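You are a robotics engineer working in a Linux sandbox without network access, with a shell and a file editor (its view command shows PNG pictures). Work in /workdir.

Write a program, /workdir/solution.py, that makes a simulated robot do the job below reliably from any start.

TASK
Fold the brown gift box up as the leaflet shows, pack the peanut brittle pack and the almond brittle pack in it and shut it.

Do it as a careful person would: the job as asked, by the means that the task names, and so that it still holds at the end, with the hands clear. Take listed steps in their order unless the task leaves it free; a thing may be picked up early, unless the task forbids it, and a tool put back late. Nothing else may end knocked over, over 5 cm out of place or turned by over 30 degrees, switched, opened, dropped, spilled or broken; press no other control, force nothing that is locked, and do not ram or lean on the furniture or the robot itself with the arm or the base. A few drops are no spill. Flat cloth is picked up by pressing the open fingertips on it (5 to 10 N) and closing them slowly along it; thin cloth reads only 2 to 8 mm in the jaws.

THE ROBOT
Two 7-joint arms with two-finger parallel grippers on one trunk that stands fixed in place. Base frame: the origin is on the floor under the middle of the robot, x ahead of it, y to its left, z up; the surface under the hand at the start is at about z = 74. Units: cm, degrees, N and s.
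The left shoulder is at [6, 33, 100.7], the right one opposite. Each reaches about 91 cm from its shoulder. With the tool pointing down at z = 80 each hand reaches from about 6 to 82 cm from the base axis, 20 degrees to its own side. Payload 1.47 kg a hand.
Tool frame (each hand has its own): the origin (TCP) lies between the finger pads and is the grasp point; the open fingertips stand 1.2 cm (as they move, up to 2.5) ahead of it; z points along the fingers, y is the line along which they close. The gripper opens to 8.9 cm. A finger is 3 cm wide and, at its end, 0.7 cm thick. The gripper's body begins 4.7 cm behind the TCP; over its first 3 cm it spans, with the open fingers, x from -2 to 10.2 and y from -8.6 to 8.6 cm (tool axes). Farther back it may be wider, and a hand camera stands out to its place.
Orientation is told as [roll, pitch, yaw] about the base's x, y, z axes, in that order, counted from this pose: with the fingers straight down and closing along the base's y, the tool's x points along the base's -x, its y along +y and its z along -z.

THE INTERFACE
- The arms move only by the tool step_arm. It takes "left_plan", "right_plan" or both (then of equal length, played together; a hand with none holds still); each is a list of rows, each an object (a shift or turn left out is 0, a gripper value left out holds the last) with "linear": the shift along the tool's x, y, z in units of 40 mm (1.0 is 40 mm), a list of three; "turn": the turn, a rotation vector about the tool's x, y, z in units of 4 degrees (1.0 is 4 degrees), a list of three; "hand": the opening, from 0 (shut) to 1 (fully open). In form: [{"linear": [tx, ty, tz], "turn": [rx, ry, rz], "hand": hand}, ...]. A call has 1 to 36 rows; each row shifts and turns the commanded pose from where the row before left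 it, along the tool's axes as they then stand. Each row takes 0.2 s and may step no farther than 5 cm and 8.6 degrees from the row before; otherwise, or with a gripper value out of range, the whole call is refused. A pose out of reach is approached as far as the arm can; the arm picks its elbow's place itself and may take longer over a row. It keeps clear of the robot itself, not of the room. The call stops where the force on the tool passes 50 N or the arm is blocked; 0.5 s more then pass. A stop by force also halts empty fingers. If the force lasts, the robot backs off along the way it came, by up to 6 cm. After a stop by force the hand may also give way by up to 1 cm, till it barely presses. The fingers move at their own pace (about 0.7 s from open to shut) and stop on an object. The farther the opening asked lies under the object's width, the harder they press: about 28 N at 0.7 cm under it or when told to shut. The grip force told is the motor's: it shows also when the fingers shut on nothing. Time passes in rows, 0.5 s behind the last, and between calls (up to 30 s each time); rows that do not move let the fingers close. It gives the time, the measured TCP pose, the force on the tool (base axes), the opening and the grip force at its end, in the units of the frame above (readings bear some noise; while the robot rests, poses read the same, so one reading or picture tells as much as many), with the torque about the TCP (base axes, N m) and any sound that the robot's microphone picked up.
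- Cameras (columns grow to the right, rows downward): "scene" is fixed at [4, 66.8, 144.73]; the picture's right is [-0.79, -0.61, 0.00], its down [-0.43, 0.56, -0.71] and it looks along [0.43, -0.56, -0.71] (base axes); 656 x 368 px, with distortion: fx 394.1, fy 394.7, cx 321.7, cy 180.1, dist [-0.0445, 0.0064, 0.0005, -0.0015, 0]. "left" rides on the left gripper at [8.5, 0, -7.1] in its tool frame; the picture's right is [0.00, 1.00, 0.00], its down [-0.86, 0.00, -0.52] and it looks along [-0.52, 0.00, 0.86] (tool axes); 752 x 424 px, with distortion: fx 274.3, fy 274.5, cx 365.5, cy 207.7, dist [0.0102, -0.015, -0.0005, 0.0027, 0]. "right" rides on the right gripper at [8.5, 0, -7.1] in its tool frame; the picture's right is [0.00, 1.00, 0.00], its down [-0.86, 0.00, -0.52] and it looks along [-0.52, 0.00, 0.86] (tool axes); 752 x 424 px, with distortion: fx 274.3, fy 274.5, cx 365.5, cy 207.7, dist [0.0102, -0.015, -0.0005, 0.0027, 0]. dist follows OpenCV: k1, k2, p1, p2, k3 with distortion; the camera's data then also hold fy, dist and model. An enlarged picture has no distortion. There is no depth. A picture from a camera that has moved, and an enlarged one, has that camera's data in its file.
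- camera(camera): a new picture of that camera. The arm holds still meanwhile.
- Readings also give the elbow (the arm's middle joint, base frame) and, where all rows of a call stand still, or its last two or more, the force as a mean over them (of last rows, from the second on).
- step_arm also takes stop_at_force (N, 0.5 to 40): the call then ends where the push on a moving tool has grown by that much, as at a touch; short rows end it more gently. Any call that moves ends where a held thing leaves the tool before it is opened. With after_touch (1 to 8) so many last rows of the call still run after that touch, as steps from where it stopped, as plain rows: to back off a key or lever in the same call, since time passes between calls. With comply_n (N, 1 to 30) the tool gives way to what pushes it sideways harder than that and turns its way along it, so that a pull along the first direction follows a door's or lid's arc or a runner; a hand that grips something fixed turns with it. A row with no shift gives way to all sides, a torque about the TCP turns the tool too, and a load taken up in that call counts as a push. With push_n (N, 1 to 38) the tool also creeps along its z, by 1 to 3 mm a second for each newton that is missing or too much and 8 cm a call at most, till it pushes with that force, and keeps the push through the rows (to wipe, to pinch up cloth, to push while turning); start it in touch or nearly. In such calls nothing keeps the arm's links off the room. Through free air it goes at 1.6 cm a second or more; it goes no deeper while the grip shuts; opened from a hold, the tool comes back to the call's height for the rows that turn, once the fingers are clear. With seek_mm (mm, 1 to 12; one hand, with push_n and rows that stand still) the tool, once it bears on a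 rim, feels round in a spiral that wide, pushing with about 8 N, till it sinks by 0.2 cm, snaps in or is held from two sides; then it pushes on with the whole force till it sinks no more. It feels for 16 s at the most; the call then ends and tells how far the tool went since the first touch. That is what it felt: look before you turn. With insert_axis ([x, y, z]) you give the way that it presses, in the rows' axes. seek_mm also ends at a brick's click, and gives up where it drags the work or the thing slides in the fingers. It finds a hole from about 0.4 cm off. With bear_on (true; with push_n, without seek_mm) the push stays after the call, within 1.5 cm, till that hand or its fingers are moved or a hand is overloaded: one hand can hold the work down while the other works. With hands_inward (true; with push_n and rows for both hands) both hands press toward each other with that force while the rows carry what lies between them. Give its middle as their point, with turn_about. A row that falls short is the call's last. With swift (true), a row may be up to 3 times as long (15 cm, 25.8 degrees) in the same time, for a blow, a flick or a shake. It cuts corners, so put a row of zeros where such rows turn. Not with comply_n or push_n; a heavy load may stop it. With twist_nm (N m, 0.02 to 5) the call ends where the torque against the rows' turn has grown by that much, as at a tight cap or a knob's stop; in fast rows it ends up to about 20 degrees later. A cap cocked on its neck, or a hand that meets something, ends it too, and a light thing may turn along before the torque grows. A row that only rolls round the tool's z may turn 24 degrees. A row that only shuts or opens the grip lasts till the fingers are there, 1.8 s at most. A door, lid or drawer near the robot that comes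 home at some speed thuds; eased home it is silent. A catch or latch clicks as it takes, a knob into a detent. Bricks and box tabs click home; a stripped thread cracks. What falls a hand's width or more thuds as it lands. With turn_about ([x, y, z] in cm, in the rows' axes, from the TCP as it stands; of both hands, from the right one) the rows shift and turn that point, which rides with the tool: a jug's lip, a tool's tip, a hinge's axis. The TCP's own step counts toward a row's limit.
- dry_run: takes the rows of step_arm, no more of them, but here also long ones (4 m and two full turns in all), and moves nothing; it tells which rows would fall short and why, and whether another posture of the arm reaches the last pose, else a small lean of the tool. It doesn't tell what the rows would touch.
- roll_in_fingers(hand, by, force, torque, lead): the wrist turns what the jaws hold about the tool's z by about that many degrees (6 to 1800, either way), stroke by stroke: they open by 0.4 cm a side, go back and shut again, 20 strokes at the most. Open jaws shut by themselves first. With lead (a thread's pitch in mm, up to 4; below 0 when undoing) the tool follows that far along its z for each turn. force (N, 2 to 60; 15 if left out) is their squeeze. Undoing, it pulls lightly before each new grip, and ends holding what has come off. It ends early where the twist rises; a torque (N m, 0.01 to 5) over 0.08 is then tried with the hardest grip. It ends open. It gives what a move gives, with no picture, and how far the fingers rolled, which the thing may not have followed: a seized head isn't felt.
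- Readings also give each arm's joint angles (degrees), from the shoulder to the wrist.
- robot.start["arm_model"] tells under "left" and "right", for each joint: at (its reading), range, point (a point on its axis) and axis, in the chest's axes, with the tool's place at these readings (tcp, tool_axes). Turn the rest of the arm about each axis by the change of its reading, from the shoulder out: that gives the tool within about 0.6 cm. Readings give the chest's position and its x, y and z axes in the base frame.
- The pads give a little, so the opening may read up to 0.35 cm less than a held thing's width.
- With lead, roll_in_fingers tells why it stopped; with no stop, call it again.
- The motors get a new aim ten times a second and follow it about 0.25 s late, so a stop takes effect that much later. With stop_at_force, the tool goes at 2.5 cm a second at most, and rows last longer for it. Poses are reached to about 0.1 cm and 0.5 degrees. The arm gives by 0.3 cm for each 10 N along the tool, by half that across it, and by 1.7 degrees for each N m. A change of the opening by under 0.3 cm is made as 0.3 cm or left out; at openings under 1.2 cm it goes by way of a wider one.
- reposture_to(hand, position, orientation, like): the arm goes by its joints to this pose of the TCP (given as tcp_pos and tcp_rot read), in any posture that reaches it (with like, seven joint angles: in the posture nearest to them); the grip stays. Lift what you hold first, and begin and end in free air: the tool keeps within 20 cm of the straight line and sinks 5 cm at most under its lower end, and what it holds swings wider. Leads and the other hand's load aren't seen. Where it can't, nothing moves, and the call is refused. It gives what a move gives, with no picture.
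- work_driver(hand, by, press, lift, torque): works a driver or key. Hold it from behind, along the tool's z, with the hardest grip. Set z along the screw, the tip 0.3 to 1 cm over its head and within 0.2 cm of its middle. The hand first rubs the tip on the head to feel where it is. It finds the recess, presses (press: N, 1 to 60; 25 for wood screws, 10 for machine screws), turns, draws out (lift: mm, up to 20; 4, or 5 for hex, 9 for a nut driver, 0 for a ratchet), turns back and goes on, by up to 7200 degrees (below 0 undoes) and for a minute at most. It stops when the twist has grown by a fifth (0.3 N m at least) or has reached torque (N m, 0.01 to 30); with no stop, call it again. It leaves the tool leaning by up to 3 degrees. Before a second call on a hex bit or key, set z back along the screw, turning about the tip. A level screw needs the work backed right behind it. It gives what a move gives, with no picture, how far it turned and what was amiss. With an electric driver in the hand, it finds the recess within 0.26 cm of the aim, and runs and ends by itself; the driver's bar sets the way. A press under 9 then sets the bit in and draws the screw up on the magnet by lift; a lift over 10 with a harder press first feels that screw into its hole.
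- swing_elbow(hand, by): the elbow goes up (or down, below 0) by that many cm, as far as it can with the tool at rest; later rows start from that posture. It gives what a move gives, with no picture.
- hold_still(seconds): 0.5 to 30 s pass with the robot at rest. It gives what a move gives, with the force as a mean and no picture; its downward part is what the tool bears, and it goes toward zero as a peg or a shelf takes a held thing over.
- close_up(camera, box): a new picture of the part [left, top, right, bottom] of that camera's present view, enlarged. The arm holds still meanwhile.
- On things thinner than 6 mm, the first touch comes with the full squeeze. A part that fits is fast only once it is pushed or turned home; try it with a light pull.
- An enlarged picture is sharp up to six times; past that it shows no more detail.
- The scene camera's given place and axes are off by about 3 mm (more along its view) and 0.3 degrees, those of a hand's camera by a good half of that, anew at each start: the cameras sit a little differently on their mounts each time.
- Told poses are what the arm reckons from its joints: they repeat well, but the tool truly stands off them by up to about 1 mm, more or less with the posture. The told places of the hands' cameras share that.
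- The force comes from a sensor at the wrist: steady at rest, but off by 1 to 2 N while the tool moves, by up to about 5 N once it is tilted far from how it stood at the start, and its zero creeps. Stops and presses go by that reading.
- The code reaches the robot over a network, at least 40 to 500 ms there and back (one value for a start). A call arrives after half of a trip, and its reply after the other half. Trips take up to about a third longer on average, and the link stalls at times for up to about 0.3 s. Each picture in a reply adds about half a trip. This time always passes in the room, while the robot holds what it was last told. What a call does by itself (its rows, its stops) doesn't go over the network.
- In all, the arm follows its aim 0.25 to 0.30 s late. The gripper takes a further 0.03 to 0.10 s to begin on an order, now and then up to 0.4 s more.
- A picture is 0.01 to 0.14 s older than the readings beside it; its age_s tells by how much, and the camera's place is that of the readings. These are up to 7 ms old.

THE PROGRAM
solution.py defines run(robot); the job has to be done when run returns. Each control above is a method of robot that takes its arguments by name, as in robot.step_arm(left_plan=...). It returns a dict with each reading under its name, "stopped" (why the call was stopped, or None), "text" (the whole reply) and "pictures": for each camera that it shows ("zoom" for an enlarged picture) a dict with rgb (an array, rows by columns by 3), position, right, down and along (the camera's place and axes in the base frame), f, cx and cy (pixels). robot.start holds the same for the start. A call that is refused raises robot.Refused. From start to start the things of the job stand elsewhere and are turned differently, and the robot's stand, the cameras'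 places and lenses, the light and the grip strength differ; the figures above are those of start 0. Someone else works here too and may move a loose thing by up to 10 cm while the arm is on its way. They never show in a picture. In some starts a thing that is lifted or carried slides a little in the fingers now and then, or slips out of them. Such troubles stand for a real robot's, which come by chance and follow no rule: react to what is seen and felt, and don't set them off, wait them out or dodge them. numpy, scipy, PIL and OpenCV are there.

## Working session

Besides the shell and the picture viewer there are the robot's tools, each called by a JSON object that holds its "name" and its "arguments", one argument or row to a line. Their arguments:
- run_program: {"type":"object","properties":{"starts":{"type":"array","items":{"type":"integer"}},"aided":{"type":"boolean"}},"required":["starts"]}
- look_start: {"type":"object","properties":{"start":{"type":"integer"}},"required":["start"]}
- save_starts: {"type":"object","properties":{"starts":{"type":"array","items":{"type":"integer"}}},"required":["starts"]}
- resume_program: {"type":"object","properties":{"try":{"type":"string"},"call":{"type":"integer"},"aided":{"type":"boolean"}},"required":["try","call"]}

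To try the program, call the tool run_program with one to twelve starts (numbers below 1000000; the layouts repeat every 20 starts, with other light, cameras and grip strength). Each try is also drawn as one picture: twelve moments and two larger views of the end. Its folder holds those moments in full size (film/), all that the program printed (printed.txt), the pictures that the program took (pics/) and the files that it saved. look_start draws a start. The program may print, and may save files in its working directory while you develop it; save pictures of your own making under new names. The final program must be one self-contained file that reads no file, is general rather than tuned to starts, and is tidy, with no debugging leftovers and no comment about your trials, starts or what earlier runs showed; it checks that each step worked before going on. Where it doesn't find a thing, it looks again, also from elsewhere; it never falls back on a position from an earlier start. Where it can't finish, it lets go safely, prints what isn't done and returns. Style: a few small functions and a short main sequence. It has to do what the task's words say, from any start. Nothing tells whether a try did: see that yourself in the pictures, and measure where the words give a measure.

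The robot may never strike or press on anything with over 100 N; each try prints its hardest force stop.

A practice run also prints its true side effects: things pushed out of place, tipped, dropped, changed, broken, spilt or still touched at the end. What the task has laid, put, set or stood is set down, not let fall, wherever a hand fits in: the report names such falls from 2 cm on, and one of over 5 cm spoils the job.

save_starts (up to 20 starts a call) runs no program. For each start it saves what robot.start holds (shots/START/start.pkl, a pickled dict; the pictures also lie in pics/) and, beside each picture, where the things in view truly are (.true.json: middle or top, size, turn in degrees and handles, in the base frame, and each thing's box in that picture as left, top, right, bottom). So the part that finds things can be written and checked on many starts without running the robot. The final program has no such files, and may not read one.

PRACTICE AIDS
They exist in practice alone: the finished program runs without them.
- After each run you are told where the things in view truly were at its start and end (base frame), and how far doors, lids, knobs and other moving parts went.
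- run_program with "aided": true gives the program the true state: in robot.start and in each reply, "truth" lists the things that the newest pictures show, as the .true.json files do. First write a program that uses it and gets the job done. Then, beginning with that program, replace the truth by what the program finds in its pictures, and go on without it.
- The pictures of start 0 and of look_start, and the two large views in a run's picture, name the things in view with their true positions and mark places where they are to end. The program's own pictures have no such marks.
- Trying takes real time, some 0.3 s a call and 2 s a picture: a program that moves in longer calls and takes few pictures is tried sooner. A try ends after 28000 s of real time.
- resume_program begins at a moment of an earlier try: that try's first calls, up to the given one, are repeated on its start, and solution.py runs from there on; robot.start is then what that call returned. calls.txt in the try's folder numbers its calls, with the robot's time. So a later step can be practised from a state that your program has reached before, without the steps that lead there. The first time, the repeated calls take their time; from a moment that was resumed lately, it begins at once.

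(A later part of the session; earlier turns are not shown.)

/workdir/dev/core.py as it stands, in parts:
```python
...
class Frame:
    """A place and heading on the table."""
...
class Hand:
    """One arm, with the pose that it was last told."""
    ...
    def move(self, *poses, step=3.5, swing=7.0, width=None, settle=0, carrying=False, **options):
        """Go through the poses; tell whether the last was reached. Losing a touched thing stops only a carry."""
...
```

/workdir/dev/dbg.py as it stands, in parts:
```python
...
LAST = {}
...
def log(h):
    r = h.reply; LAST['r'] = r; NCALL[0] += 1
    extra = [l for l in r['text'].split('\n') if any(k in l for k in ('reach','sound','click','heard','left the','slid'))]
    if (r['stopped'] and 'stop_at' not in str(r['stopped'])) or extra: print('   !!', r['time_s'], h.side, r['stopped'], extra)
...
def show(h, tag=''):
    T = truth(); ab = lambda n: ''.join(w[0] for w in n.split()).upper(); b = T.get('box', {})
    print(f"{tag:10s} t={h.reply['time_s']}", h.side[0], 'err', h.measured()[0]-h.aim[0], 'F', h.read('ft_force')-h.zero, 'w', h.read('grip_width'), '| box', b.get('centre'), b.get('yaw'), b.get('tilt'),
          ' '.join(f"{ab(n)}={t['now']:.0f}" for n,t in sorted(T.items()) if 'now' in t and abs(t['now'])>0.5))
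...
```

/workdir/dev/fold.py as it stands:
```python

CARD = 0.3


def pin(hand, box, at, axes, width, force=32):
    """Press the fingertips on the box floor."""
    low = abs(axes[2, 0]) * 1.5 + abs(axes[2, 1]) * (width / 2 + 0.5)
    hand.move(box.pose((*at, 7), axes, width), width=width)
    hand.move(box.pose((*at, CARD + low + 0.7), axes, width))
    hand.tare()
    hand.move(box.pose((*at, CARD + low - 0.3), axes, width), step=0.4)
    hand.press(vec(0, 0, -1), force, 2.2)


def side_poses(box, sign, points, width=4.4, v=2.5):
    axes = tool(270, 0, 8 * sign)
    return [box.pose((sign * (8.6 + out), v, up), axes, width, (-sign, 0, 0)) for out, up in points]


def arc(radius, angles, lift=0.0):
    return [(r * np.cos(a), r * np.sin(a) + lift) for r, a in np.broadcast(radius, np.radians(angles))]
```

{"name": "resume_program", "arguments": {
  "try": "runs/013_start4",
  "call": 31,
  "aided": true
}}

```text
start 4: the program ran to its end; ended at 170 s after 32 calls; force stops 0; side effects: gift box is still touched; picture: runs/014_start4/film.png
truly, at the start (base frame, cm): brown gift box middle [48.0, 19.1, 74.1], turned 3.0 degrees; peanut brittle pack middle [43.7, -24.6, 75.7], turned 22.0 degrees; brown gift box inside top [48.0, 19.2, 74.3], turned 3.0 degrees; almond brittle pack middle [52.4, -21.2, 75.7], turned 22.0 degrees; brittle board middle [48.1, -22.9, 74.4], turned 22.0 degrees; brown gift box left side middle [37.1, 18.5, 74.1], turned to 0.0 degrees (shut 90.0, open 0.0); brown gift box front wall middle [48.5, 9.2, 74.1], turned to -0.0 degrees (shut 90.0, open 0.0); brown gift box left front ear middle [37.6, 8.4, 74.1], turned to -0.0 degrees (shut 90.0, open 0.0); brown gift box wall top middle [48.6, 6.6, 74.1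], turned to -0.0 degrees (shut 90.0, open 0.0); brown gift box back wall middle [47.5, 29.0, 74.1], turned to -0.0 degrees (shut 90.0, open 0.0); brown gift box left back ear middle [36.6, 28.4, 74.1], turned to 0.0 degrees (shut 90.0, open 0.0); brown gift box inner wall middle [48.8, 4.0, 74.1], turned to 0.0 degrees (shut 90.0, open 0.0); brown gift box right side middle [58.9, 19.6, 74.1], turned to 0.0 degrees (shut 90.0, open 0.0); brown gift box right front ear middle [59.4, 9.5, 74.1], turned to -0.0 degrees (shut 90.0, open 0.0); brown gift box right back ear middle [58.4, 29.5, 74.1], turned to 0.0 degrees (shut 90.0, open 0.0); brown gift box lid middle [47.0, 38.4, 74.1], turned to 0.0 degrees (shut 90.0, open 0.0)
truly, at the end (base frame, cm): brown gift box middle [47.1, 19.4, 74.1], turned 3.0 degrees; peanut brittle pack middle [43.7, -24.6, 75.7], turned 22.0 degrees; brown gift box inside top [47.1, 19.6, 74.3], turned 3.0 degrees; almond brittle pack middle [52.4, -21.2, 75.7], turned 22.0 degrees; brown gift box right side middle [56.0, 19.8, 76.4], turned to 84.7 degrees (shut 90.0, open 0.0); brown gift box front wall middle [47.6, 9.5, 74.1], turned to 0.0 degrees (shut 90.0, open 0.0); brown gift box right back ear middle [55.8, 29.7, 76.4], turned to -6.1 degrees (shut 90.0, open 0.0); brown gift box wall top middle [47.7, 6.9, 74.2], turned to -0.0 degrees (shut 90.0, open 0.0); brown gift box left side middle [36.2, 18.9, 74.2], turned to 0.0 degrees (shut 90.0, open 0.0); brown gift box inner wall middle [47.8, 4.4, 74.2], turned to -0.0 degrees (shut 90.0, open 0.0); brown gift box right front ear middle [56.7, 9.7, 76.4], turned to -6.1 degrees (shut 90.0, open 0.0); brown gift box left front ear middle [36.7, 8.7, 74.2], turned to 0.0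 degrees (shut 90.0, open 0.0); brown gift box back wall middle [46.6, 29.3, 74.1], turned to 0.0 degrees (shut 90.0, open 0.0); brown gift box left back ear middle [35.8, 28.7, 74.2], turned to 0.0 degrees (shut 90.0, open 0.0); brown gift box right lid wing middle [56.1, 39.5, 74.2], turned to 0.0 degrees (shut 90.0, open 0.0); brown gift box lid middle [46.2, 38.7, 74.1], turned to -0.0 degrees (shut 90.0, open 0.0)
truly, parts that move: brown gift box left side turns from 90 (shut) to 0 (open) degrees: 0 at the start, 0 to 0 on the way, 0 at the end; brown gift box front wall turns from 90 (shut) to 0 (open) degrees: -0 at the start, -0 to -0 on the way, 0 at the end; brown gift box left front ear turns from 90 (shut) to 0 (open) degrees: -0 at the start, -0 to -0 on the way, 0 at the end; brown gift box wall top turns from 90 (shut) to 0 (open) degrees: -0 at the start, -0 to -0 on the way, -0 at the end; brown gift box back wall turns from 90 (shut) to 0 (open) degrees: -0 at the start, -0 to -0 on the way, 0 at the end; brown gift box left back ear turns from 90 (shut) to 0 (open) degrees: 0 at the start, 0 to 0 on the way, 0 at the end; brown gift box inner wall turns from 90 (shut) to 0 (open) degrees: 0 at the start, 0 to 0 on the way, -0 at the end; brown gift box right side turns from 90 (shut) to 0 (open) degrees: 0 at the start, 0 to 142.5 on the way, 84.7 at the end
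ht stopped in row 1 (right hand): the held thing left the tool; the commanded pose is now the measured one ['stopped in row 1 (right hand): the held thing left the tool; the commanded pose is now the measured one']
pin        t=61.4 r err [0.03 0.07 1.32] F [-6.8 -6.5 20.6] w 0.0 | box [47.0, 19.2, 74.1] 3.0 0 RS=54
at 110 8   t=64.5 l err [ 0.07 -0.01  0.1 ] F [3.1 0.6 1.1] w 4.43 | box [47.0, 19.3, 74.1] 3.0 0 RS=87
  back     t=75.7 l err [-0.07  0.02  0.01] F [-0.1  0.  -0.1] w 4.4 | box [47.0, 19.3, 74.1] 3.0 0 RS=53
at 135 0   t=78.3 l err [ 0.13 -0.02  0.25] F [3.8 0.9 3.1] w 4.48 | box [47.0, 19.3, 74.1] 3.0 0 RS=108
  back     t=80.8 l err [-0.05 -0.05  0.01] F [ 0.1  0.1 -0.1] w 4.4 | box [47.0, 19.3, 74.1] 3.0 0 RS=57
at 135 0   t=83.4 l err [ 0.14 -0.01  0.28] F [3.6 0.7 3.1] w 4.48 | box [47.0, 19.3, 74.1] 3.0 0 RS=108
  back     t=86.0 l err [-0.11 -0.02  0.04] F [-0.1  0.1 -0.2] w 4.4 | box [47.0, 19.3, 74.1] 3.0 0 RS=59
at 160 0   t=89.8 l err [ 0.1  -0.08  0.39] F [1.9 1.4 5.5] w 4.43 | box [47.1, 19.3, 74.1] 3.0 0 RS=134
  back     t=92.4 l err [-0.13 -0.    0.07] F [-0.1  0.  -0.1] w 4.4 | box [47.1, 19.3, 74.1] 3.0 0 RS=69
at 180 0   t=96.2 l err [ 0.56 -0.05  0.99] F [ 6.5  1.1 12.2] w 4.56 | box [47.1, 19.3, 74.1] 3.0 0 RBE=-8 RFE=-8 RS=139
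  back     t=98.8 l err [-0.12 -0.03  0.03] F [-0.1  0.3  0.3] w 4.4 | box [47.1, 19.3, 74.1] 3.0 0 RBE=-1 RFE=-1 RS=76
wait       t=104.3 l err [-0.13 -0.03  0.03] F [-0.2  0.2  0. ] w 4.4 | box [47.1, 19.3, 74.1] 3.0 0 RBE=-1 RFE=-1 RS=76
wait       t=109.9 l err [-0.13 -0.03  0.03] F [-0.3  0.3  0.1] w 4.4 | box [47.1, 19.3, 74.1] 3.0 0 RBE=-1 RFE=-1 RS=76
wait       t=115.4 l err [-0.13 -0.03  0.03] F [-0.3  0.3  0.1] w 4.4 | box [47.1, 19.4, 74.1] 3.0 0 RBE=-1 RFE=-1 RS=76
at 180 10  t=119.2 l err [ 0.6  -0.02  0.98] F [ 6.6  1.7 12.1] w 4.59 | box [47.1, 19.4, 74.1] 3.0 0 RBE=-10 RFE=-10 RS=140
  back     t=132.3 l err [-0.08 -0.02  0.12] F [-0.4  0.2 -0.2] w 4.4 | box [47.1, 19.4, 74.1] 3.0 0 RBE=-6 RFE=-6 RS=85
at 180 0   t=136.1 l err [ 0.52 -0.02  0.91] F [ 5.5  1.4 11. ] w 4.56 | box [47.1, 19.4, 74.1] 3.0 0 RBE=-16 RFE=-16 RS=142
  back     t=138.7 l err [-0.07 -0.03  0.14] F [-0.2  0.   0. ] w 4.4 | box [47.1, 19.4, 74.1] 3.0 0 RBE=-6 RFE=-6 RS=85
wait       t=154.3 l err [-0.09 -0.01  0.12] F [-0.3  0.2 -0.1] w 4.4 | box [47.1, 19.4, 74.1] 3.0 0 RBE=-6 RFE=-6 RS=85
wait       t=169.8 l err [-0.09 -0.01  0.12] F [-0.2  0.2  0. ] w 4.4 | box [47.1, 19.4, 74.1] 3.0 0 RBE=-6 RFE=-6 RS=85
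```

```bash
cd /workdir; cat runs/014_start4/calls.txt | tr '\n' ';'; cat > dev/e1.py <<'E'
def run(robot):
    L, R = Hand(robot,'left'), Hand(robot,'right'); LAST['r']=robot.start
    box = Frame(47.0,19.3,3.0)
    sg=1
    P = lambda *pts: side_poses(box, sg, pts)
    def fold(a, wait=0):
        angs = np.linspace(70,a,7)
        L.move(*P(*arc(3.1,angs-5,0.2)), step=1.5)
        show(L,f'at {a} {wait}')
        if wait: L.reply=robot.hold_still(seconds=wait); log(L); show(L,f' held')
        L.move(*P(*arc(3.3,angs[::-2]-10,0.2),(2.6,3.2)), step=2.5, settle=2); show(L,'  back')
    for w in (0,2,4,8,15,30,30): fold(135,w)
E
cat dev/core.py dev/dbg.py dev/fold.py dev/e1.py > solution.py
```

```text
1 5.7 s reposture_to;2 6.5 s step_arm;3 11.9 s reposture_to;4 12.7 s step_arm;5 12.8 s camera;6 14.7 s step_arm;7 15.9 s step_arm;8 17.0 s step_arm;9 18.2 s step_arm;10 19.8 s step_arm;11 21.0 s step_arm;12 22.0 s step_arm;13 24.1 s step_arm;14 25.3 s step_arm;15 26.3 s step_arm;16 27.2 s step_arm;17 29.0 s step_arm;18 30.2 s step_arm;19 31.0 s step_arm;20 31.8 s step_arm;21 32.5 s step_arm;22 34.3 s step_arm;23 36.1 s step_arm;24 39.3 s step_arm;25 40.7 s step_arm;26 42.3 s step_arm;27 44.2 s step_arm;28 45.8 s step_arm;29 48.2 s step_arm;30 50.0 s step_arm;31 50.1 s camera;32 51.0 s step_arm;33 52.0 s step_arm;34 53.4 s step_arm;35 54.3 s step_arm;36 55.5 s step_arm;37 56.7 s step_arm;38 57.8 s step_arm;39 59.2 s step_arm;40 60.4 s step_arm;41 61.4 s step_arm;42 62.2 s step_arm;43 64.5 s step_arm;44 73.1 s hold_still;45 75.7 s step_arm;46 78.3 s step_arm;47 80.8 s step_arm;48 83.4 s step_arm;49 86.0 s step_arm;50 89.8 s step_arm;51 92.4 s step_arm;52 96.2 s step_arm;53 98.8 s step_arm;54 104.3 s hold_still;55 109.9 s hold_still;56 115.4 s hold_still;57 119.2 s step_arm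;58 129.8 s hold_still;59 132.3 s step_arm;60 136.1 s step_arm;61 138.7 s step_arm;62 154.3 s hold_still;63 169.8 s hold_still;
```

{"name": "resume_program", "arguments": {
  "try": "runs/014_start4",
  "call": 44,
  "aided": true
}}

```text
start 4: the program ran to its end; ended at 193 s after 20 calls; force stops 0; side effects: gift box is still touched; picture: runs/015_start4/film.png
truly, at the start (base frame, cm): brown gift box middle [48.0, 19.1, 74.1], turned 3.0 degrees; peanut brittle pack middle [43.7, -24.6, 75.7], turned 22.0 degrees; brown gift box inside top [48.0, 19.2, 74.3], turned 3.0 degrees; almond brittle pack middle [52.4, -21.2, 75.7], turned 22.0 degrees; brittle board middle [48.1, -22.9, 74.4], turned 22.0 degrees; brown gift box left side middle [37.1, 18.5, 74.1], turned to 0.0 degrees (shut 90.0, open 0.0); brown gift box front wall middle [48.5, 9.2, 74.1], turned to -0.0 degrees (shut 90.0, open 0.0); brown gift box left front ear middle [37.6, 8.4, 74.1], turned to -0.0 degrees (shut 90.0, open 0.0); brown gift box wall top middle [48.6, 6.6, 74.1], turned to -0.0 degrees (shut 90.0, open 0.0); brown gift box back wall middle [47.5, 29.0, 74.1], turned to -0.0 degrees (shut 90.0, open 0.0); brown gift box left back ear middle [36.6, 28.4, 74.1], turned to 0.0 degrees (shut 90.0, open 0.0); brown gift box inner wall middle [48.8, 4.0, 74.1], turned to 0.0 degrees (shut 90.0, open 0.0); brown gift box right side middle [58.9, 19.6, 74.1], turned to 0.0 degrees (shut 90.0, open 0.0); brown gift box right front ear middle [59.4, 9.5, 74.1], turned to -0.0 degrees (shut 90.0, open 0.0); brown gift box right back ear middle [58.4, 29.5, 74.1], turned to 0.0 degrees (shut 90.0, open 0.0); brown gift box lid middle [47.0, 38.4,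 74.1], turned to 0.0 degrees (shut 90.0, open 0.0)
truly, at the end (base frame, cm): brown gift box middle [47.1, 19.4, 74.1], turned 3.0 degrees; peanut brittle pack middle [43.7, -24.6, 75.7], turned 22.0 degrees; brown gift box inside top [47.1, 19.6, 74.3], turned 3.0 degrees; almond brittle pack middle [52.4, -21.2, 75.7], turned 22.0 degrees; brown gift box right side middle [56.1, 19.9, 76.4], turned to 78.7 degrees (shut 90.0, open 0.0); brown gift box front wall middle [47.6, 9.5, 74.1], turned to 0.0 degrees (shut 90.0, open 0.0); brown gift box right back ear middle [55.6, 29.8, 76.3], turned to 0.0 degrees (shut 90.0, open 0.0); brown gift box wall top middle [47.7, 6.9, 74.1], turned to -0.0 degrees (shut 90.0, open 0.0); brown gift box left side middle [36.2, 18.9, 74.2], turned to 0.0 degrees (shut 90.0, open 0.0); brown gift box inner wall middle [47.9, 4.4, 74.2], turned to -0.0 degrees (shut 90.0, open 0.0); brown gift box right front ear middle [56.7, 9.8, 76.4], turned to 0.0 degrees (shut 90.0, open 0.0); brown gift box left front ear middle [36.7, 8.7, 74.2], turned to 0.0 degrees (shut 90.0, open 0.0); brown gift box back wall middle [46.5, 29.4, 74.1], turned to 0.0 degrees (shut 90.0, open 0.0); brown gift box left back ear middle [35.7, 28.7, 74.2], turned to 0.0 degrees (shut 90.0, open 0.0); brown gift box right lid wing middle [55.9, 39.5, 74.2], turned to 0.0 degrees (shut 90.0, open 0.0); brown gift box lid middle [46.1, 38.7, 74.1], turned to -0.0 degrees (shut 90.0, open 0.0)
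truly, parts that move: brown gift box left side turns from 90 (shut) to 0 (open) degrees: 0 at the start, 0 to 0 on the way, 0 at the end; brown gift box front wall turns from 90 (shut) to 0 (open) degrees: -0 at the start, -0 to -0 on the way, 0 at the end; brown gift box left front ear turns from 90 (shut) to 0 (open) degrees: -0 at the start, -0 to -0 on the way, 0 at the end; brown gift box wall top turns from 90 (shut) to 0 (open) degrees: -0 at the start, -0 to -0 on the way, -0 at the end; brown gift box back wall turns from 90 (shut) to 0 (open) degrees: -0 at the start, -0 to -0 on the way, 0 at the end; brown gift box left back ear turns from 90 (shut) to 0 (open) degrees: 0 at the start, 0 to 0 on the way, 0 at the end; brown gift box inner wall turns from 90 (shut) to 0 (open) degrees: 0 at the start, 0 to 0 on the way, -0 at the end; brown gift box right side turns from 90 (shut) to 0 (open) degrees: 0 at the start, 0 to 132.5 on the way, 78.7 at the end
at 135 0   t=75.1 l err [0.11 0.04 0.06] F [4.6 0.2 0.7] w 4.48 | box [47.0, 19.3, 74.1] 3.0 0 RS=129
  back     t=77.1 l err [-0.14 -0.01 -0.12] F [-0.1  0.1  0.1] w 4.4 | box [47.0, 19.3, 74.1] 3.0 0 RS=64
at 135 2   t=79.0 l err [0.1  0.02 0.09] F [3.4 0.9 1.6] w 4.43 | box [47.0, 19.3, 74.1] 3.0 0 RS=129
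 held      t=81.6 l err [0.07 0.01 0.07] F [3.7 1.6 1.1] w 4.43 | box [47.0, 19.3, 74.1] 3.0 0 RS=130
  back     t=83.7 l err [-0.15 -0.03 -0.13] F [0.2 0.2 0. ] w 4.4 | box [47.0, 19.3, 74.1] 3.0 0 RS=73
at 135 4   t=85.7 l err [-0.   -0.02  0.06] F [3.5 1.1 0.9] w 4.43 | box [47.0, 19.3, 74.1] 3.0 0 RS=131
 held      t=90.2 l err [-0.01 -0.02  0.07] F [3.2 1.  0.8] w 4.43 | box [47.0, 19.3, 74.1] 3.0 0 RS=131
  back     t=92.2 l err [-0.14 -0.02 -0.15] F [-0.4  0.1  0.1] w 4.4 | box [47.0, 19.3, 74.1] 3.0 0 RS=77
at 135 8   t=94.2 l err [-0.07 -0.03  0.05] F [3.4 0.7 0.8] w 4.43 | box [47.0, 19.3, 74.1] 3.0 0 RS=132
 held      t=102.8 l err [-0.08 -0.03  0.05] F [3.1 1.  0.9] w 4.43 | box [47.0, 19.4, 74.1] 3.0 0 RS=132
  back     t=104.8 l err [-0.17 -0.02 -0.14] F [-0.2  0.   0. ] w 4.4 | box [47.0, 19.4, 74.1] 3.0 0 RS=78
at 135 15  t=106.7 l err [-0.06 -0.03  0.07] F [2.7 0.4 1.2] w 4.43 | box [47.1, 19.4, 74.1] 3.0 0 RS=132
 held      t=122.3 l err [-0.06 -0.01  0.06] F [2.8 0.9 1.6] w 4.43 | box [47.1, 19.4, 74.1] 3.0 0 RS=132
  back     t=124.3 l err [-0.18  0.   -0.12] F [-0.3  0.1 -0.1] w 4.4 | box [47.1, 19.4, 74.1] 3.0 0 RS=78
at 135 30  t=126.3 l err [-0.08 -0.02  0.06] F [2.9 0.7 0.7] w 4.43 | box [47.1, 19.4, 74.1] 3.0 0 RS=132
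 held      t=156.8 l err [-0.11  0.01  0.04] F [1.8 1.3 2.5] w 4.43 | box [47.1, 19.4, 74.1] 3.0 0 RS=132
  back     t=158.8 l err [-0.22 -0.03 -0.11] F [-0.1  0.2  0. ] w 4.4 | box [47.1, 19.4, 74.1] 3.0 0 RS=79
at 135 30  t=160.8 l err [-0.08 -0.03  0.04] F [3.2 0.5 1. ] w 4.43 | box [47.1, 19.4, 74.1] 3.0 0 RS=132
 held      t=191.3 l err [-0.1   0.    0.05] F [2.8 0.9 1.3] w 4.43 | box [47.1, 19.4, 74.1] 3.0 0 RS=132
  back     t=193.3 l err [-0.21  0.03 -0.14] F [-0.3  0.   0. ] w 4.4 | box [47.1, 19.4, 74.1] 3.0 0 RS=79
```

```bash
cd /workdir; ls; ls dev; ls runs; cat dev/core.py; cat dev/dbg.py; cat dev/fold.py; cat dev/e1.py
```

```text
dev
pics
runs
shots
solution.py
start0
a.jpg
a.png
b.jpg
base.py
core.py
dbg.py
e1.py
fold.py
m_left0.jpg
m_left1.jpg
m_right0.jpg
m_right1.jpg
m_scene0.jpg
m_scene1.jpg
mont.py
rect.py
rect_raw.png
top.py
truth.py
util.py
002_start0
003_start0
004_start0
005_start0
006_start0
007_start0
008_start0
009_start0
010_start3
011_start4
012_start4
013_start4
014_start4
015_start4
import re

import numpy as np
import cv2
from scipy.spatial.transform import Rotation

DOWN = np.diag([-1.0, 1.0, -1.0])
FULL = 8.87
TABLE = 74.0


class Trouble(Exception):
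    """A step could not be done."""


def vec(*values):
    return np.array(values, float)


def turn(axis, degrees):
    return Rotation.from_euler(axis, degrees, degrees=True).as_matrix()


def tool(yaw, roll=0.0, pitch=0.0):
    """Fingers down, turned by yaw, then the hand leant toward -y (roll) and +x (pitch)."""
    return turn('y', pitch) @ turn('x', roll) @ turn('z', yaw) @ DOWN


def tip_reach(width):
    """How far the fingertips stand ahead of the TCP at this opening."""
    return np.sqrt(30.25 - (width / 2 - 0.89) ** 2) - 2.98


class Frame:
    """A place and heading on the table."""

    def __init__(self, x, y, yaw):
        self.origin, self.yaw, self.axes = vec(x, y, TABLE), yaw, turn('z', yaw)

    def point(self, p):
        return self.origin + np.asarray(p, float) @ self.axes.T

    def local(self, p):
        return (np.asarray(p, float) - self.origin) @ self.axes

    def pose(self, tip, axes, width, pad=(0, 0, 0)):
        """The TCP pose that puts the fingertips' middle, or the edge of the pad facing `pad`, at tip."""
        across = axes[:, 1] * np.sign(axes[:, 1] @ pad) * width / 2
        return self.point(np.asarray(tip, float) + across - axes[:, 2] * tip_reach(width)), self.axes @ axes


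class Hand:
    """One arm, with the pose that it was last told."""

    def __init__(self, robot, side):
        self.robot, self.side, self.reply = robot, side, robot.start
        self.aim = self.measured()
        self.zero = vec(0, 0, 0)

    def read(self, name):
        return np.array(self.reply[f'{self.side}_{name}'], float)

    def measured(self):
        return self.read('tcp_pos'), Rotation.from_euler('xyz', self.read('tcp_rot'), degrees=True).as_matrix() @ DOWN

    def route(self, poses, step, swing):
        """The poses, filled in so that each is one row from the one before."""
        route, (p, axes) = [], self.aim
        for goal, goal_axes in poses:
            twist = Rotation.from_matrix(axes.T @ goal_axes).as_rotvec()
            n = int(max(np.linalg.norm(goal - p) / step, np.degrees(np.linalg.norm(twist)) / swing) - 1e-6) + 1
            route += [(p + (goal - p) * i / n, axes @ Rotation.from_rotvec(twist * i / n).as_matrix())
                      for i in range(1, n + 1)]
            p, axes = goal, goal_axes
        return route

    def move(self, *poses, step=3.5, swing=7.0, width=None, settle=0, carrying=False, **options):
        """Go through the poses; tell whether the last was reached. Losing a touched thing stops only a carry."""
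        route = self.route(poses, step, swing)
        route += [route[-1] if route else self.aim] * settle
        while route:
            part = route[:36]
            rows = [{'linear': ((q - p) @ axes / 4).tolist(),
                     'turn': (Rotation.from_matrix(axes.T @ after).as_rotvec(degrees=True) / 4).tolist()}
                    for (p, axes), (q, after) in zip([self.aim] + part, part)]
            if width is not None:
                rows = [dict(row, hand=min(width / FULL, 1.0)) for row in rows]
            self.reply = self.robot.step_arm(**{self.side + '_plan': rows}, **options)
            log(self)
            why = self.reply['stopped'] or ''
            if not why and 'out of reach' not in self.reply['text']:
                self.aim, route = part[-1], route[36:]
                continue
            self.aim = self.measured()
            if carrying or 'left the tool' not in why:
                return False
            route = self.route(route[max(int(re.search(r'row (\d+)', why)[1]) - 2, 0):], step, swing)
        return True

    def shift(self, *by, **options):
        return self.move((self.aim[0] + by, self.aim[1]), **options)

    def grip(self, width):
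        self.move(width=width, settle=4)
        return float(self.read('grip_width'))

    def feel(self):
        self.move(settle=3)
        return self.read('ft_force') - self.zero

    def tare(self):
        self.zero = self.zero + self.feel()

    def press(self, way, force, most):
        """Go on along way, by at most that far, until the tool pushes with about this force."""
        gone = 0.0
        for _ in range(6):
            missing = force + self.read('ft_force') @ way - self.zero @ way
            step = min(missing / 28 + 0.05, most - gone)
            if missing < 0.12 * force or step < 0.02:
                break
            self.shift(*(way * step), step=0.3, settle=1)
            gone += step
        return -(self.read('ft_force') - self.zero) @ way

    def swing_to(self, pose, yaw):
        """Go by the joints, elbow up, to a pose in free air; yaw tells how the wrist is to be wound."""
        p, axes = pose
        sign = 1 if self.side == 'left' else -1
        bearing = np.degrees(np.arctan2(33 - sign * p[1], p[0] - 6))
        like = [bearing, 15, 0, 110, 0, 80, np.clip(bearing - 180 + sign * yaw, -170, 170)]
        rpy = Rotation.from_matrix(axes @ DOWN).as_euler('xyz', degrees=True)
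        self.reply = self.robot.reposture_to(hand=self.side, position=p.tolist(), orientation=rpy.tolist(),
                                             like=[float(q) for q in like])
        log(self)
        self.aim = self.measured()
        self.move(pose)

np.set_printoptions(precision=2, suppress=True, linewidth=200)
LAST = {}
NCALL = [0]
def log(h):
    r = h.reply; LAST['r'] = r; NCALL[0] += 1
    extra = [l for l in r['text'].split('\n') if any(k in l for k in ('reach','sound','click','heard','left the','slid'))]
    if (r['stopped'] and 'stop_at' not in str(r['stopped'])) or extra: print('   !!', r['time_s'], h.side, r['stopped'], extra)
def truth():
    t = LAST['r'].get('truth') or []
    if isinstance(t, dict): t = t['things']
    return {x['name'].replace('brown gift box','').strip() or 'box': x for x in t}
def true_frame():
    T = truth(); c = np.array(T['box']['centre'][:2]); yaw = T['box']['yaw']
    if 'lid' in T and abs(T['lid']['now'])<40:
        d = np.array(T['lid']['pivot'][:2]) - c
        if 'front wall' in T: d = np.array(T['lid']['pivot'][:2]) - T['front wall']['pivot'][:2]
        yaw = (yaw + ((np.degrees(np.arctan2(d[1], d[0]))-90-yaw+180)%360-180)*0.6)
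    return Frame(c[0], c[1], yaw)
def show(h, tag=''):
    T = truth(); ab = lambda n: ''.join(w[0] for w in n.split()).upper(); b = T.get('box', {})
    print(f"{tag:10s} t={h.reply['time_s']}", h.side[0], 'err', h.measured()[0]-h.aim[0], 'F', h.read('ft_force')-h.zero, 'w', h.read('grip_width'), '| box', b.get('centre'), b.get('yaw'), b.get('tilt'),
          ' '.join(f"{ab(n)}={t['now']:.0f}" for n,t in sorted(T.items()) if 'now' in t and abs(t['now'])>0.5))
def snap(robot, cam='scene', at=None, size=25):
    if at is None: LAST['r'] = robot.camera(camera=cam); return
    p = SCENE.setdefault('p', robot.start['pictures'].get('scene') or robot.camera(camera='scene')['pictures']['scene'])
    d = np.array(at)-p['position']; z = d@p['along']; c = p['cx']+p['f']*(d@p['right'])/z; r = p['cy']+p['f']*(d@p['down'])/z; s = size*p['f']/z
    robot.close_up(camera='scene', box=[int(max(0,c-s)),int(max(0,r-s*.56)),int(min(655,c+s)),int(min(367,r+s*.56))])
SCENE = {}

CARD = 0.3


def pin(hand, box, at, axes, width, force=32):
    """Press the fingertips on the box floor."""
    low = abs(axes[2, 0]) * 1.5 + abs(axes[2, 1]) * (width / 2 + 0.5)
    hand.move(box.pose((*at, 7), axes, width), width=width)
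    hand.move(box.pose((*at, CARD + low + 0.7), axes, width))
    hand.tare()
    hand.move(box.pose((*at, CARD + low - 0.3), axes, width), step=0.4)
    hand.press(vec(0, 0, -1), force, 2.2)


def side_poses(box, sign, points, width=4.4, v=2.5):
    axes = tool(270, 0, 8 * sign)
    return [box.pose((sign * (8.6 + out), v, up), axes, width, (-sign, 0, 0)) for out, up in points]


def arc(radius, angles, lift=0.0):
    return [(r * np.cos(a), r * np.sin(a) + lift) for r, a in np.broadcast(radius, np.radians(angles))]
def run(robot):
    L, R = Hand(robot,'left'), Hand(robot,'right'); LAST['r']=robot.start
    box = Frame(47.0,19.3,3.0)
    sg=1
    P = lambda *pts: side_poses(box, sg, pts)
    def fold(a, wait=0):
        angs = np.linspace(70,a,7)
        L.move(*P(*arc(3.1,angs-5,0.2)), step=1.5)
        show(L,f'at {a} {wait}')
        if wait: L.reply=robot.hold_still(seconds=wait); log(L); show(L,f' held')
        L.move(*P(*arc(3.3,angs[::-2]-10,0.2),(2.6,3.2)), step=2.5, settle=2); show(L,'  back')
    for w in (0,2,4,8,15,30,30): fold(135,w)
```

```bash
cd /workdir; ls start0/pics shots/4 shots/4/pics; cat shots/4/pics/000_scene.true.json | head -150; cat dev/util.py
```

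```text
shots/4:
pics
start.pkl

shots/4/pics:
000_left.json
000_left.png
000_left.true.json
000_right.json
000_right.png
000_right.true.json
000_scene.json
000_scene.png
000_scene.true.json

start0/pics:
000_left.json
000_left.png
000_right.json
000_right.png
000_scene.json
000_scene.png
{"time_s": 0.0, "things": [{"name": "brown gift box", "centre": [48.0, 19.1, 74.1], "size": [17.3, 15.3, 0.3], "yaw": 3.0, "tilt": 0, "foot_top_z": [74.0, 74.3], "box": [255, 174, 343, 232]}, {"name": "peanut brittle pack", "centre": [43.7, -24.6, 75.7], "size": [5.2, 10.8, 1.8], "yaw": 22.0, "tilt": 0, "foot_top_z": [74.8, 76.6], "box": [354, 98, 375, 121]}, {"name": "brown gift box inside", "top": [48.0, 19.2, 74.3], "size": [14.6, 11.6], "yaw": 3.0}, {"name": "almond brittle pack", "centre": [52.4, -21.2, 75.7], "size": [5.2, 10.8, 1.8], "yaw": 22.0, "tilt": 0, "foot_top_z": [74.8, 76.6], "box": [326, 98, 345, 121]}, {"name": "brittle board", "centre": [48.1, -22.9, 74.4], "size": [20.0, 16.0, 0.8], "yaw": 22.0, "tilt": 0, "foot_top_z": [74.0, 74.8], "box": [318, 98, 385, 128]}, {"name": "brown gift box left side", "centre": [37.1, 18.5, 74.1], "moves": "turns", "axis": [-0.05, 1.0, 0.0], "pivot": [39.4, 18.6, 74.1], "now": 0.0, "shut_open": [90.0, 0.0], "box": [327, 188, 360, 235]}, {"name": "brown gift box front wall", "centre": [48.5, 9.2, 74.1], "moves": "turns", "axis": [-1.0, -0.05, 0.0], "pivot": [48.4, 11.4, 74.1], "now": -0.0, "shut_open": [90.0, 0.0], "box": [279, 163, 348, 187]}, {"name": "brown gift box left front ear", "centre": [37.6, 8.4, 74.1], "handles": [[38.7, 6.2, 74.1]], "moves": "turns", "axis": [-1.0, -0.05, 0.0], "pivot": [37.4, 11.2, 74.1], "now": -0.0, "shut_open": [90.0, 0.0], "box": [344, 173, 362, 191]}, {"name": "brown gift box wall top", "centre": [48.6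, 6.6, 74.1], "moves": "turns", "axis": [-1.0, -0.05, 0.0], "pivot": [48.6, 6.9, 74.1], "now": -0.0, "shut_open": [90.0, 0.0], "box": [286, 162, 347, 175]}, {"name": "brown gift box back wall", "centre": [47.5, 29.0, 74.1], "moves": "turns", "axis": [1.0, 0.05, 0.0], "pivot": [47.6, 26.7, 74.1], "now": -0.0, "shut_open": [90.0, 0.0], "box": [247, 215, 326, 247]}, {"name": "brown gift box left back ear", "centre": [36.6, 28.4, 74.1], "handles": [[37.4, 30.3, 74.1]], "moves": "turns", "axis": [1.0, 0.05, 0.0], "pivot": [36.7, 25.8, 74.1], "now": 0.0, "shut_open": [90.0, 0.0], "box": [321, 230, 345, 252]}, {"name": "brown gift box inner wall", "centre": [48.8, 4.0, 74.1], "handles": [[48.8, 2.6, 74.1]], "moves": "turns", "axis": [-1.0, -0.05, 0.0], "pivot": [48.6, 6.3, 74.1], "now": 0.0, "shut_open": [90.0, 0.0], "box": [287, 152, 349, 173]}, {"name": "brown gift box right side", "centre": [58.9, 19.6, 74.1], "moves": "turns", "axis": [0.05, -1.0, 0.0], "pivot": [56.6, 19.5, 74.1], "now": 0.0, "shut_open": [90.0, 0.0], "box": [238, 171, 279, 215]}, {"name": "brown gift box right front ear", "centre": [59.4, 9.5, 74.1], "handles": [[59.1, 7.2, 74.1]], "moves": "turns", "axis": [-1.0, -0.05, 0.0], "pivot": [59.3, 12.3, 74.1], "now": -0.0, "shut_open": [90.0, 0.0], "box": [264, 158, 285, 174]}, {"name": "brown gift box right back ear", "centre": [58.4, 29.5, 74.1], "handles": [[57.9, 31.4, 74.1]], "moves": "turns", "axis": [1.0, 0.05, 0.0], "pivot": [58.6, 26.9, 74.1], "now": 0.0, "shut_open": [90.0, 0.0], "box": [233, 210, 254, 230]}, {"name": "brown gift box lid", "centre": [47.0, 38.4, 74.1], "moves": "turns", "axis": [1.0, 0.05, 0.0], "pivot": [47.4, 31.2, 74.1], "now": 0.0, "shut_open": [90.0, 0.0], "box": [218, 229, 318, 303]}]}import json, cv2, numpy as np
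def load(path):
    p=json.load(open(path+'.json'))
    p={k:(np.array(v) if isinstance(v,list) else v) for k,v in p.items()}
    p['rgb']=cv2.imread(path+'.png')[:,:,::-1]
    return p
def project(pic,P):
    d=np.asarray(P,float)-pic['position']
    z=d@pic['along']; x=d@pic['right']/z; y=d@pic['down']/z
    if 'dist' in pic and pic['dist'] is not None:
        k1,k2,p1,p2,k3=pic['dist']; r2=x*x+y*y; k=1+r2*(k1+r2*(k2+r2*k3))
        x,y=x*k+2*p1*x*y+p2*(r2+2*x*x), y*k+p1*(r2+2*y*y)+2*p2*x*y
    return np.stack([pic['cx']+pic['f']*x, pic['cy']+pic.get('fy',pic['f'])*y],-1)
```

View /workdir/shots/4/pics/000_scene.png

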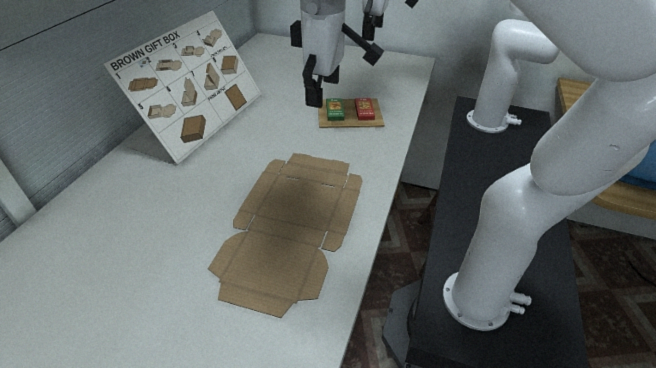

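```bash
cd /workdir; ls pics | head -50; ls runs/013_start4 runs/013_start4/pics runs/013_start4/film; cat runs/013_start4/printed.txt | cut -c1-220
```

```text
runs/013_start4:
calls.txt
film
film.png
pics
printed.txt
solution.py

runs/013_start4/film:
00_0s.png
01_6s.png
02_17s.png
03_24s.png
04_30s.png
05_42s.png
06_48s.png
07_59s.png
08_65s.png
09_71s.png
10_81s.png
11_81s.png

runs/013_start4/pics:
007_left.json
007_left.png
039_left.json
039_left.png
063_left.json
063_left.png
065_scene.json
065_scene.png
066_zoom.json
066_zoom.png
[48.  19.1 74. ] 2.934761757732349
pin        t=22.0 r err [0.35 0.07 2.06] F [-7.2 -8.2 29.6] w 6.37 | box [48.1, 19.2, 74.1] 3.0 0 
down       t=26.3 l err [-0.06 -0.05  0.05] F [-0.2 -0.1  0.2] w 4.4 | box [48.1, 19.2, 74.1] 3.0 0 
touch      t=29.0 l err [ 0.06 -0.07  0.08] F [-0.6  0.   2.6] w 4.4 | box [48.1, 19.2, 74.1] 3.0 0 
z -0.07857142857143629
r 4.4      t=30.2 l err [0.16 0.02 0.11] F [1.7 0.2 2.9] w 4.43 | box [48.1, 19.2, 74.1] 3.0 0 
r 4.1      t=31.0 l err [0.35 0.07 0.12] F [ 6.7 -0.2  0.4] w 4.51 | box [48.1, 19.2, 74.1] 3.0 0 
r 3.9      t=31.8 l err [0.46 0.09 0.15] F [ 9.3  0.3 -0.2] w 4.56 | box [48.1, 19.2, 74.1] 3.0 0 RS=1
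r 3.7      t=32.5 l err [0.6  0.15 0.26] F [11.1  0.7 -0.2] w 4.59 | box [48.1, 19.2, 74.1] 3.0 0 RS=2
flick      t=34.3 l err [0.59 0.22 0.15] F [10.2  1.4 -0.1] w 4.59 | box [48.1, 19.3, 74.1] 3.0 0 RS=25
off        t=36.1 l err [ 0.02  0.   -0.06] F [-0.1  0.1  0.2] w 4.4 | box [48.1, 19.3, 74.1] 3.0 0 RS=7
under      t=39.3 l err [0.29 0.01 0.09] F [3.8 0.3 0.9] w 4.48 | box [48.1, 19.3, 74.1] 3.0 0 RS=80
at 90      t=40.7 l err [0.31 0.02 0.12] F [4.2 0.5 0.4] w 4.48 | box [48.1, 19.3, 74.1] 3.0 0 RS=83
  back     t=42.3 l err [ 0.06  0.05 -0.1 ] F [ 1.   0.  -0.8] w 4.4 | box [48.1, 19.3, 74.1] 3.0 0 RS=68
at 100     t=44.2 l err [0.33 0.02 0.14] F [4.  0.7 1.3] w 4.48 | box [48.1, 19.3, 74.1] 3.0 0 RS=92
  back     t=45.8 l err [ 0.05 -0.02 -0.07] F [ 0.7  0.  -0.5] w 4.4 | box [48.1, 19.3, 74.1] 3.0 0 RS=68
at 110     t=48.2 l err [0.22 0.02 0.02] F [4.4 0.  0. ] w 4.48 | box [48.1, 19.3, 74.1] 3.0 0 RS=103
  back     t=50.0 l err [ 0.04  0.01 -0.01] F [ 0.5  0.1 -0.5] w 4.4 | box [48.1, 19.3, 74.1] 3.0 0 RS=68
down       t=56.4 l err [ 0.12 -0.03 -0.07] F [-0.1 -0.8  1.3] w 4.4 | box [48.1, 19.3, 74.1] 3.0 0 RS=53
touch      t=57.4 l err [ 0.11 -0.03  0.  ] F [0.3 1.  2.7] w 4.4 | box [48.1, 19.3, 74.1] 3.0 0 RS=53
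z 0.07499999999998863
r 4.4      t=58.6 l err [-0.05 -0.04 -0.01] F [-3.2 -0.8  5. ] w 4.43 | box [48.1, 19.3, 74.1] 3.0 0 RS=53
r 4.1      t=59.3 l err [-0.27 -0.03 -0.04] F [-7.9  0.3  8.5] w 4.56 | box [48.1, 19.3, 74.1] 3.0 0 RS=53
r 3.9      t=60.1 l err [-0.42 -0.04 -0.06] F [-10.3  -0.1  11.2] w 4.59 | box [48.1, 19.3, 74.1] 3.0 0 RS=53
r 3.7      t=60.9 l err [-0.57 -0.06 -0.1 ] F [-13.1   1.1  14.1] w 4.67 | box [48.1, 19.3, 74.1] 3.0 0 RS=53
flick      t=62.7 l err [ 0.07 -0.02 -0.12] F [-0.2  0.1  0. ] w 4.4 | box [48.5, 19.4, 74.1] 2.0 0 RS=52
off        t=64.6 l err [ 0.04 -0.02 -0.14] F [ 0.  -0.2  0. ] w 4.4 | box [48.5, 19.4, 74.1] 2.0 0 RS=52
under      t=67.8 l err [ 0.    0.02 -0.22] F [-0.3  0.  -0.2] w 4.4 | box [48.5, 19.4, 74.1] 2.0 0 RS=52
at 90      t=69.2 l err [ 0.04 -0.   -0.19] F [-0.3  0.1 -0.1] w 4.4 | box [48.5, 19.4, 74.1] 2.0 0 RS=52
  back     t=70.8 l err [ 0.07 -0.02 -0.15] F [-0.1 -0.2 -0.1] w 4.4 | box [48.5, 19.4, 74.1] 2.0 0 RS=52
at 100     t=72.8 l err [ 0.01  0.01 -0.15] F [-0.3 -0.3 -0.1] w 4.4 | box [48.5, 19.4, 74.1] 2.0 0 RS=52
  back     t=74.3 l err [ 0.05  0.   -0.2 ] F [-0.1 -0.3  0. ] w 4.4 | box [48.5, 19.4, 74.1] 2.0 0 RS=52
at 110     t=76.7 l err [ 0.09 -0.04 -0.12] F [-0.1  0.   0.1] w 4.4 | box [48.6, 19.4, 74.1] 2.0 0 RS=52
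  back     t=78.5 l err [ 0.04  0.01 -0.2 ] F [0.  0.  0.1] w 4.4 | box [48.6, 19.4, 74.1] 2.0 0 RS=52
```

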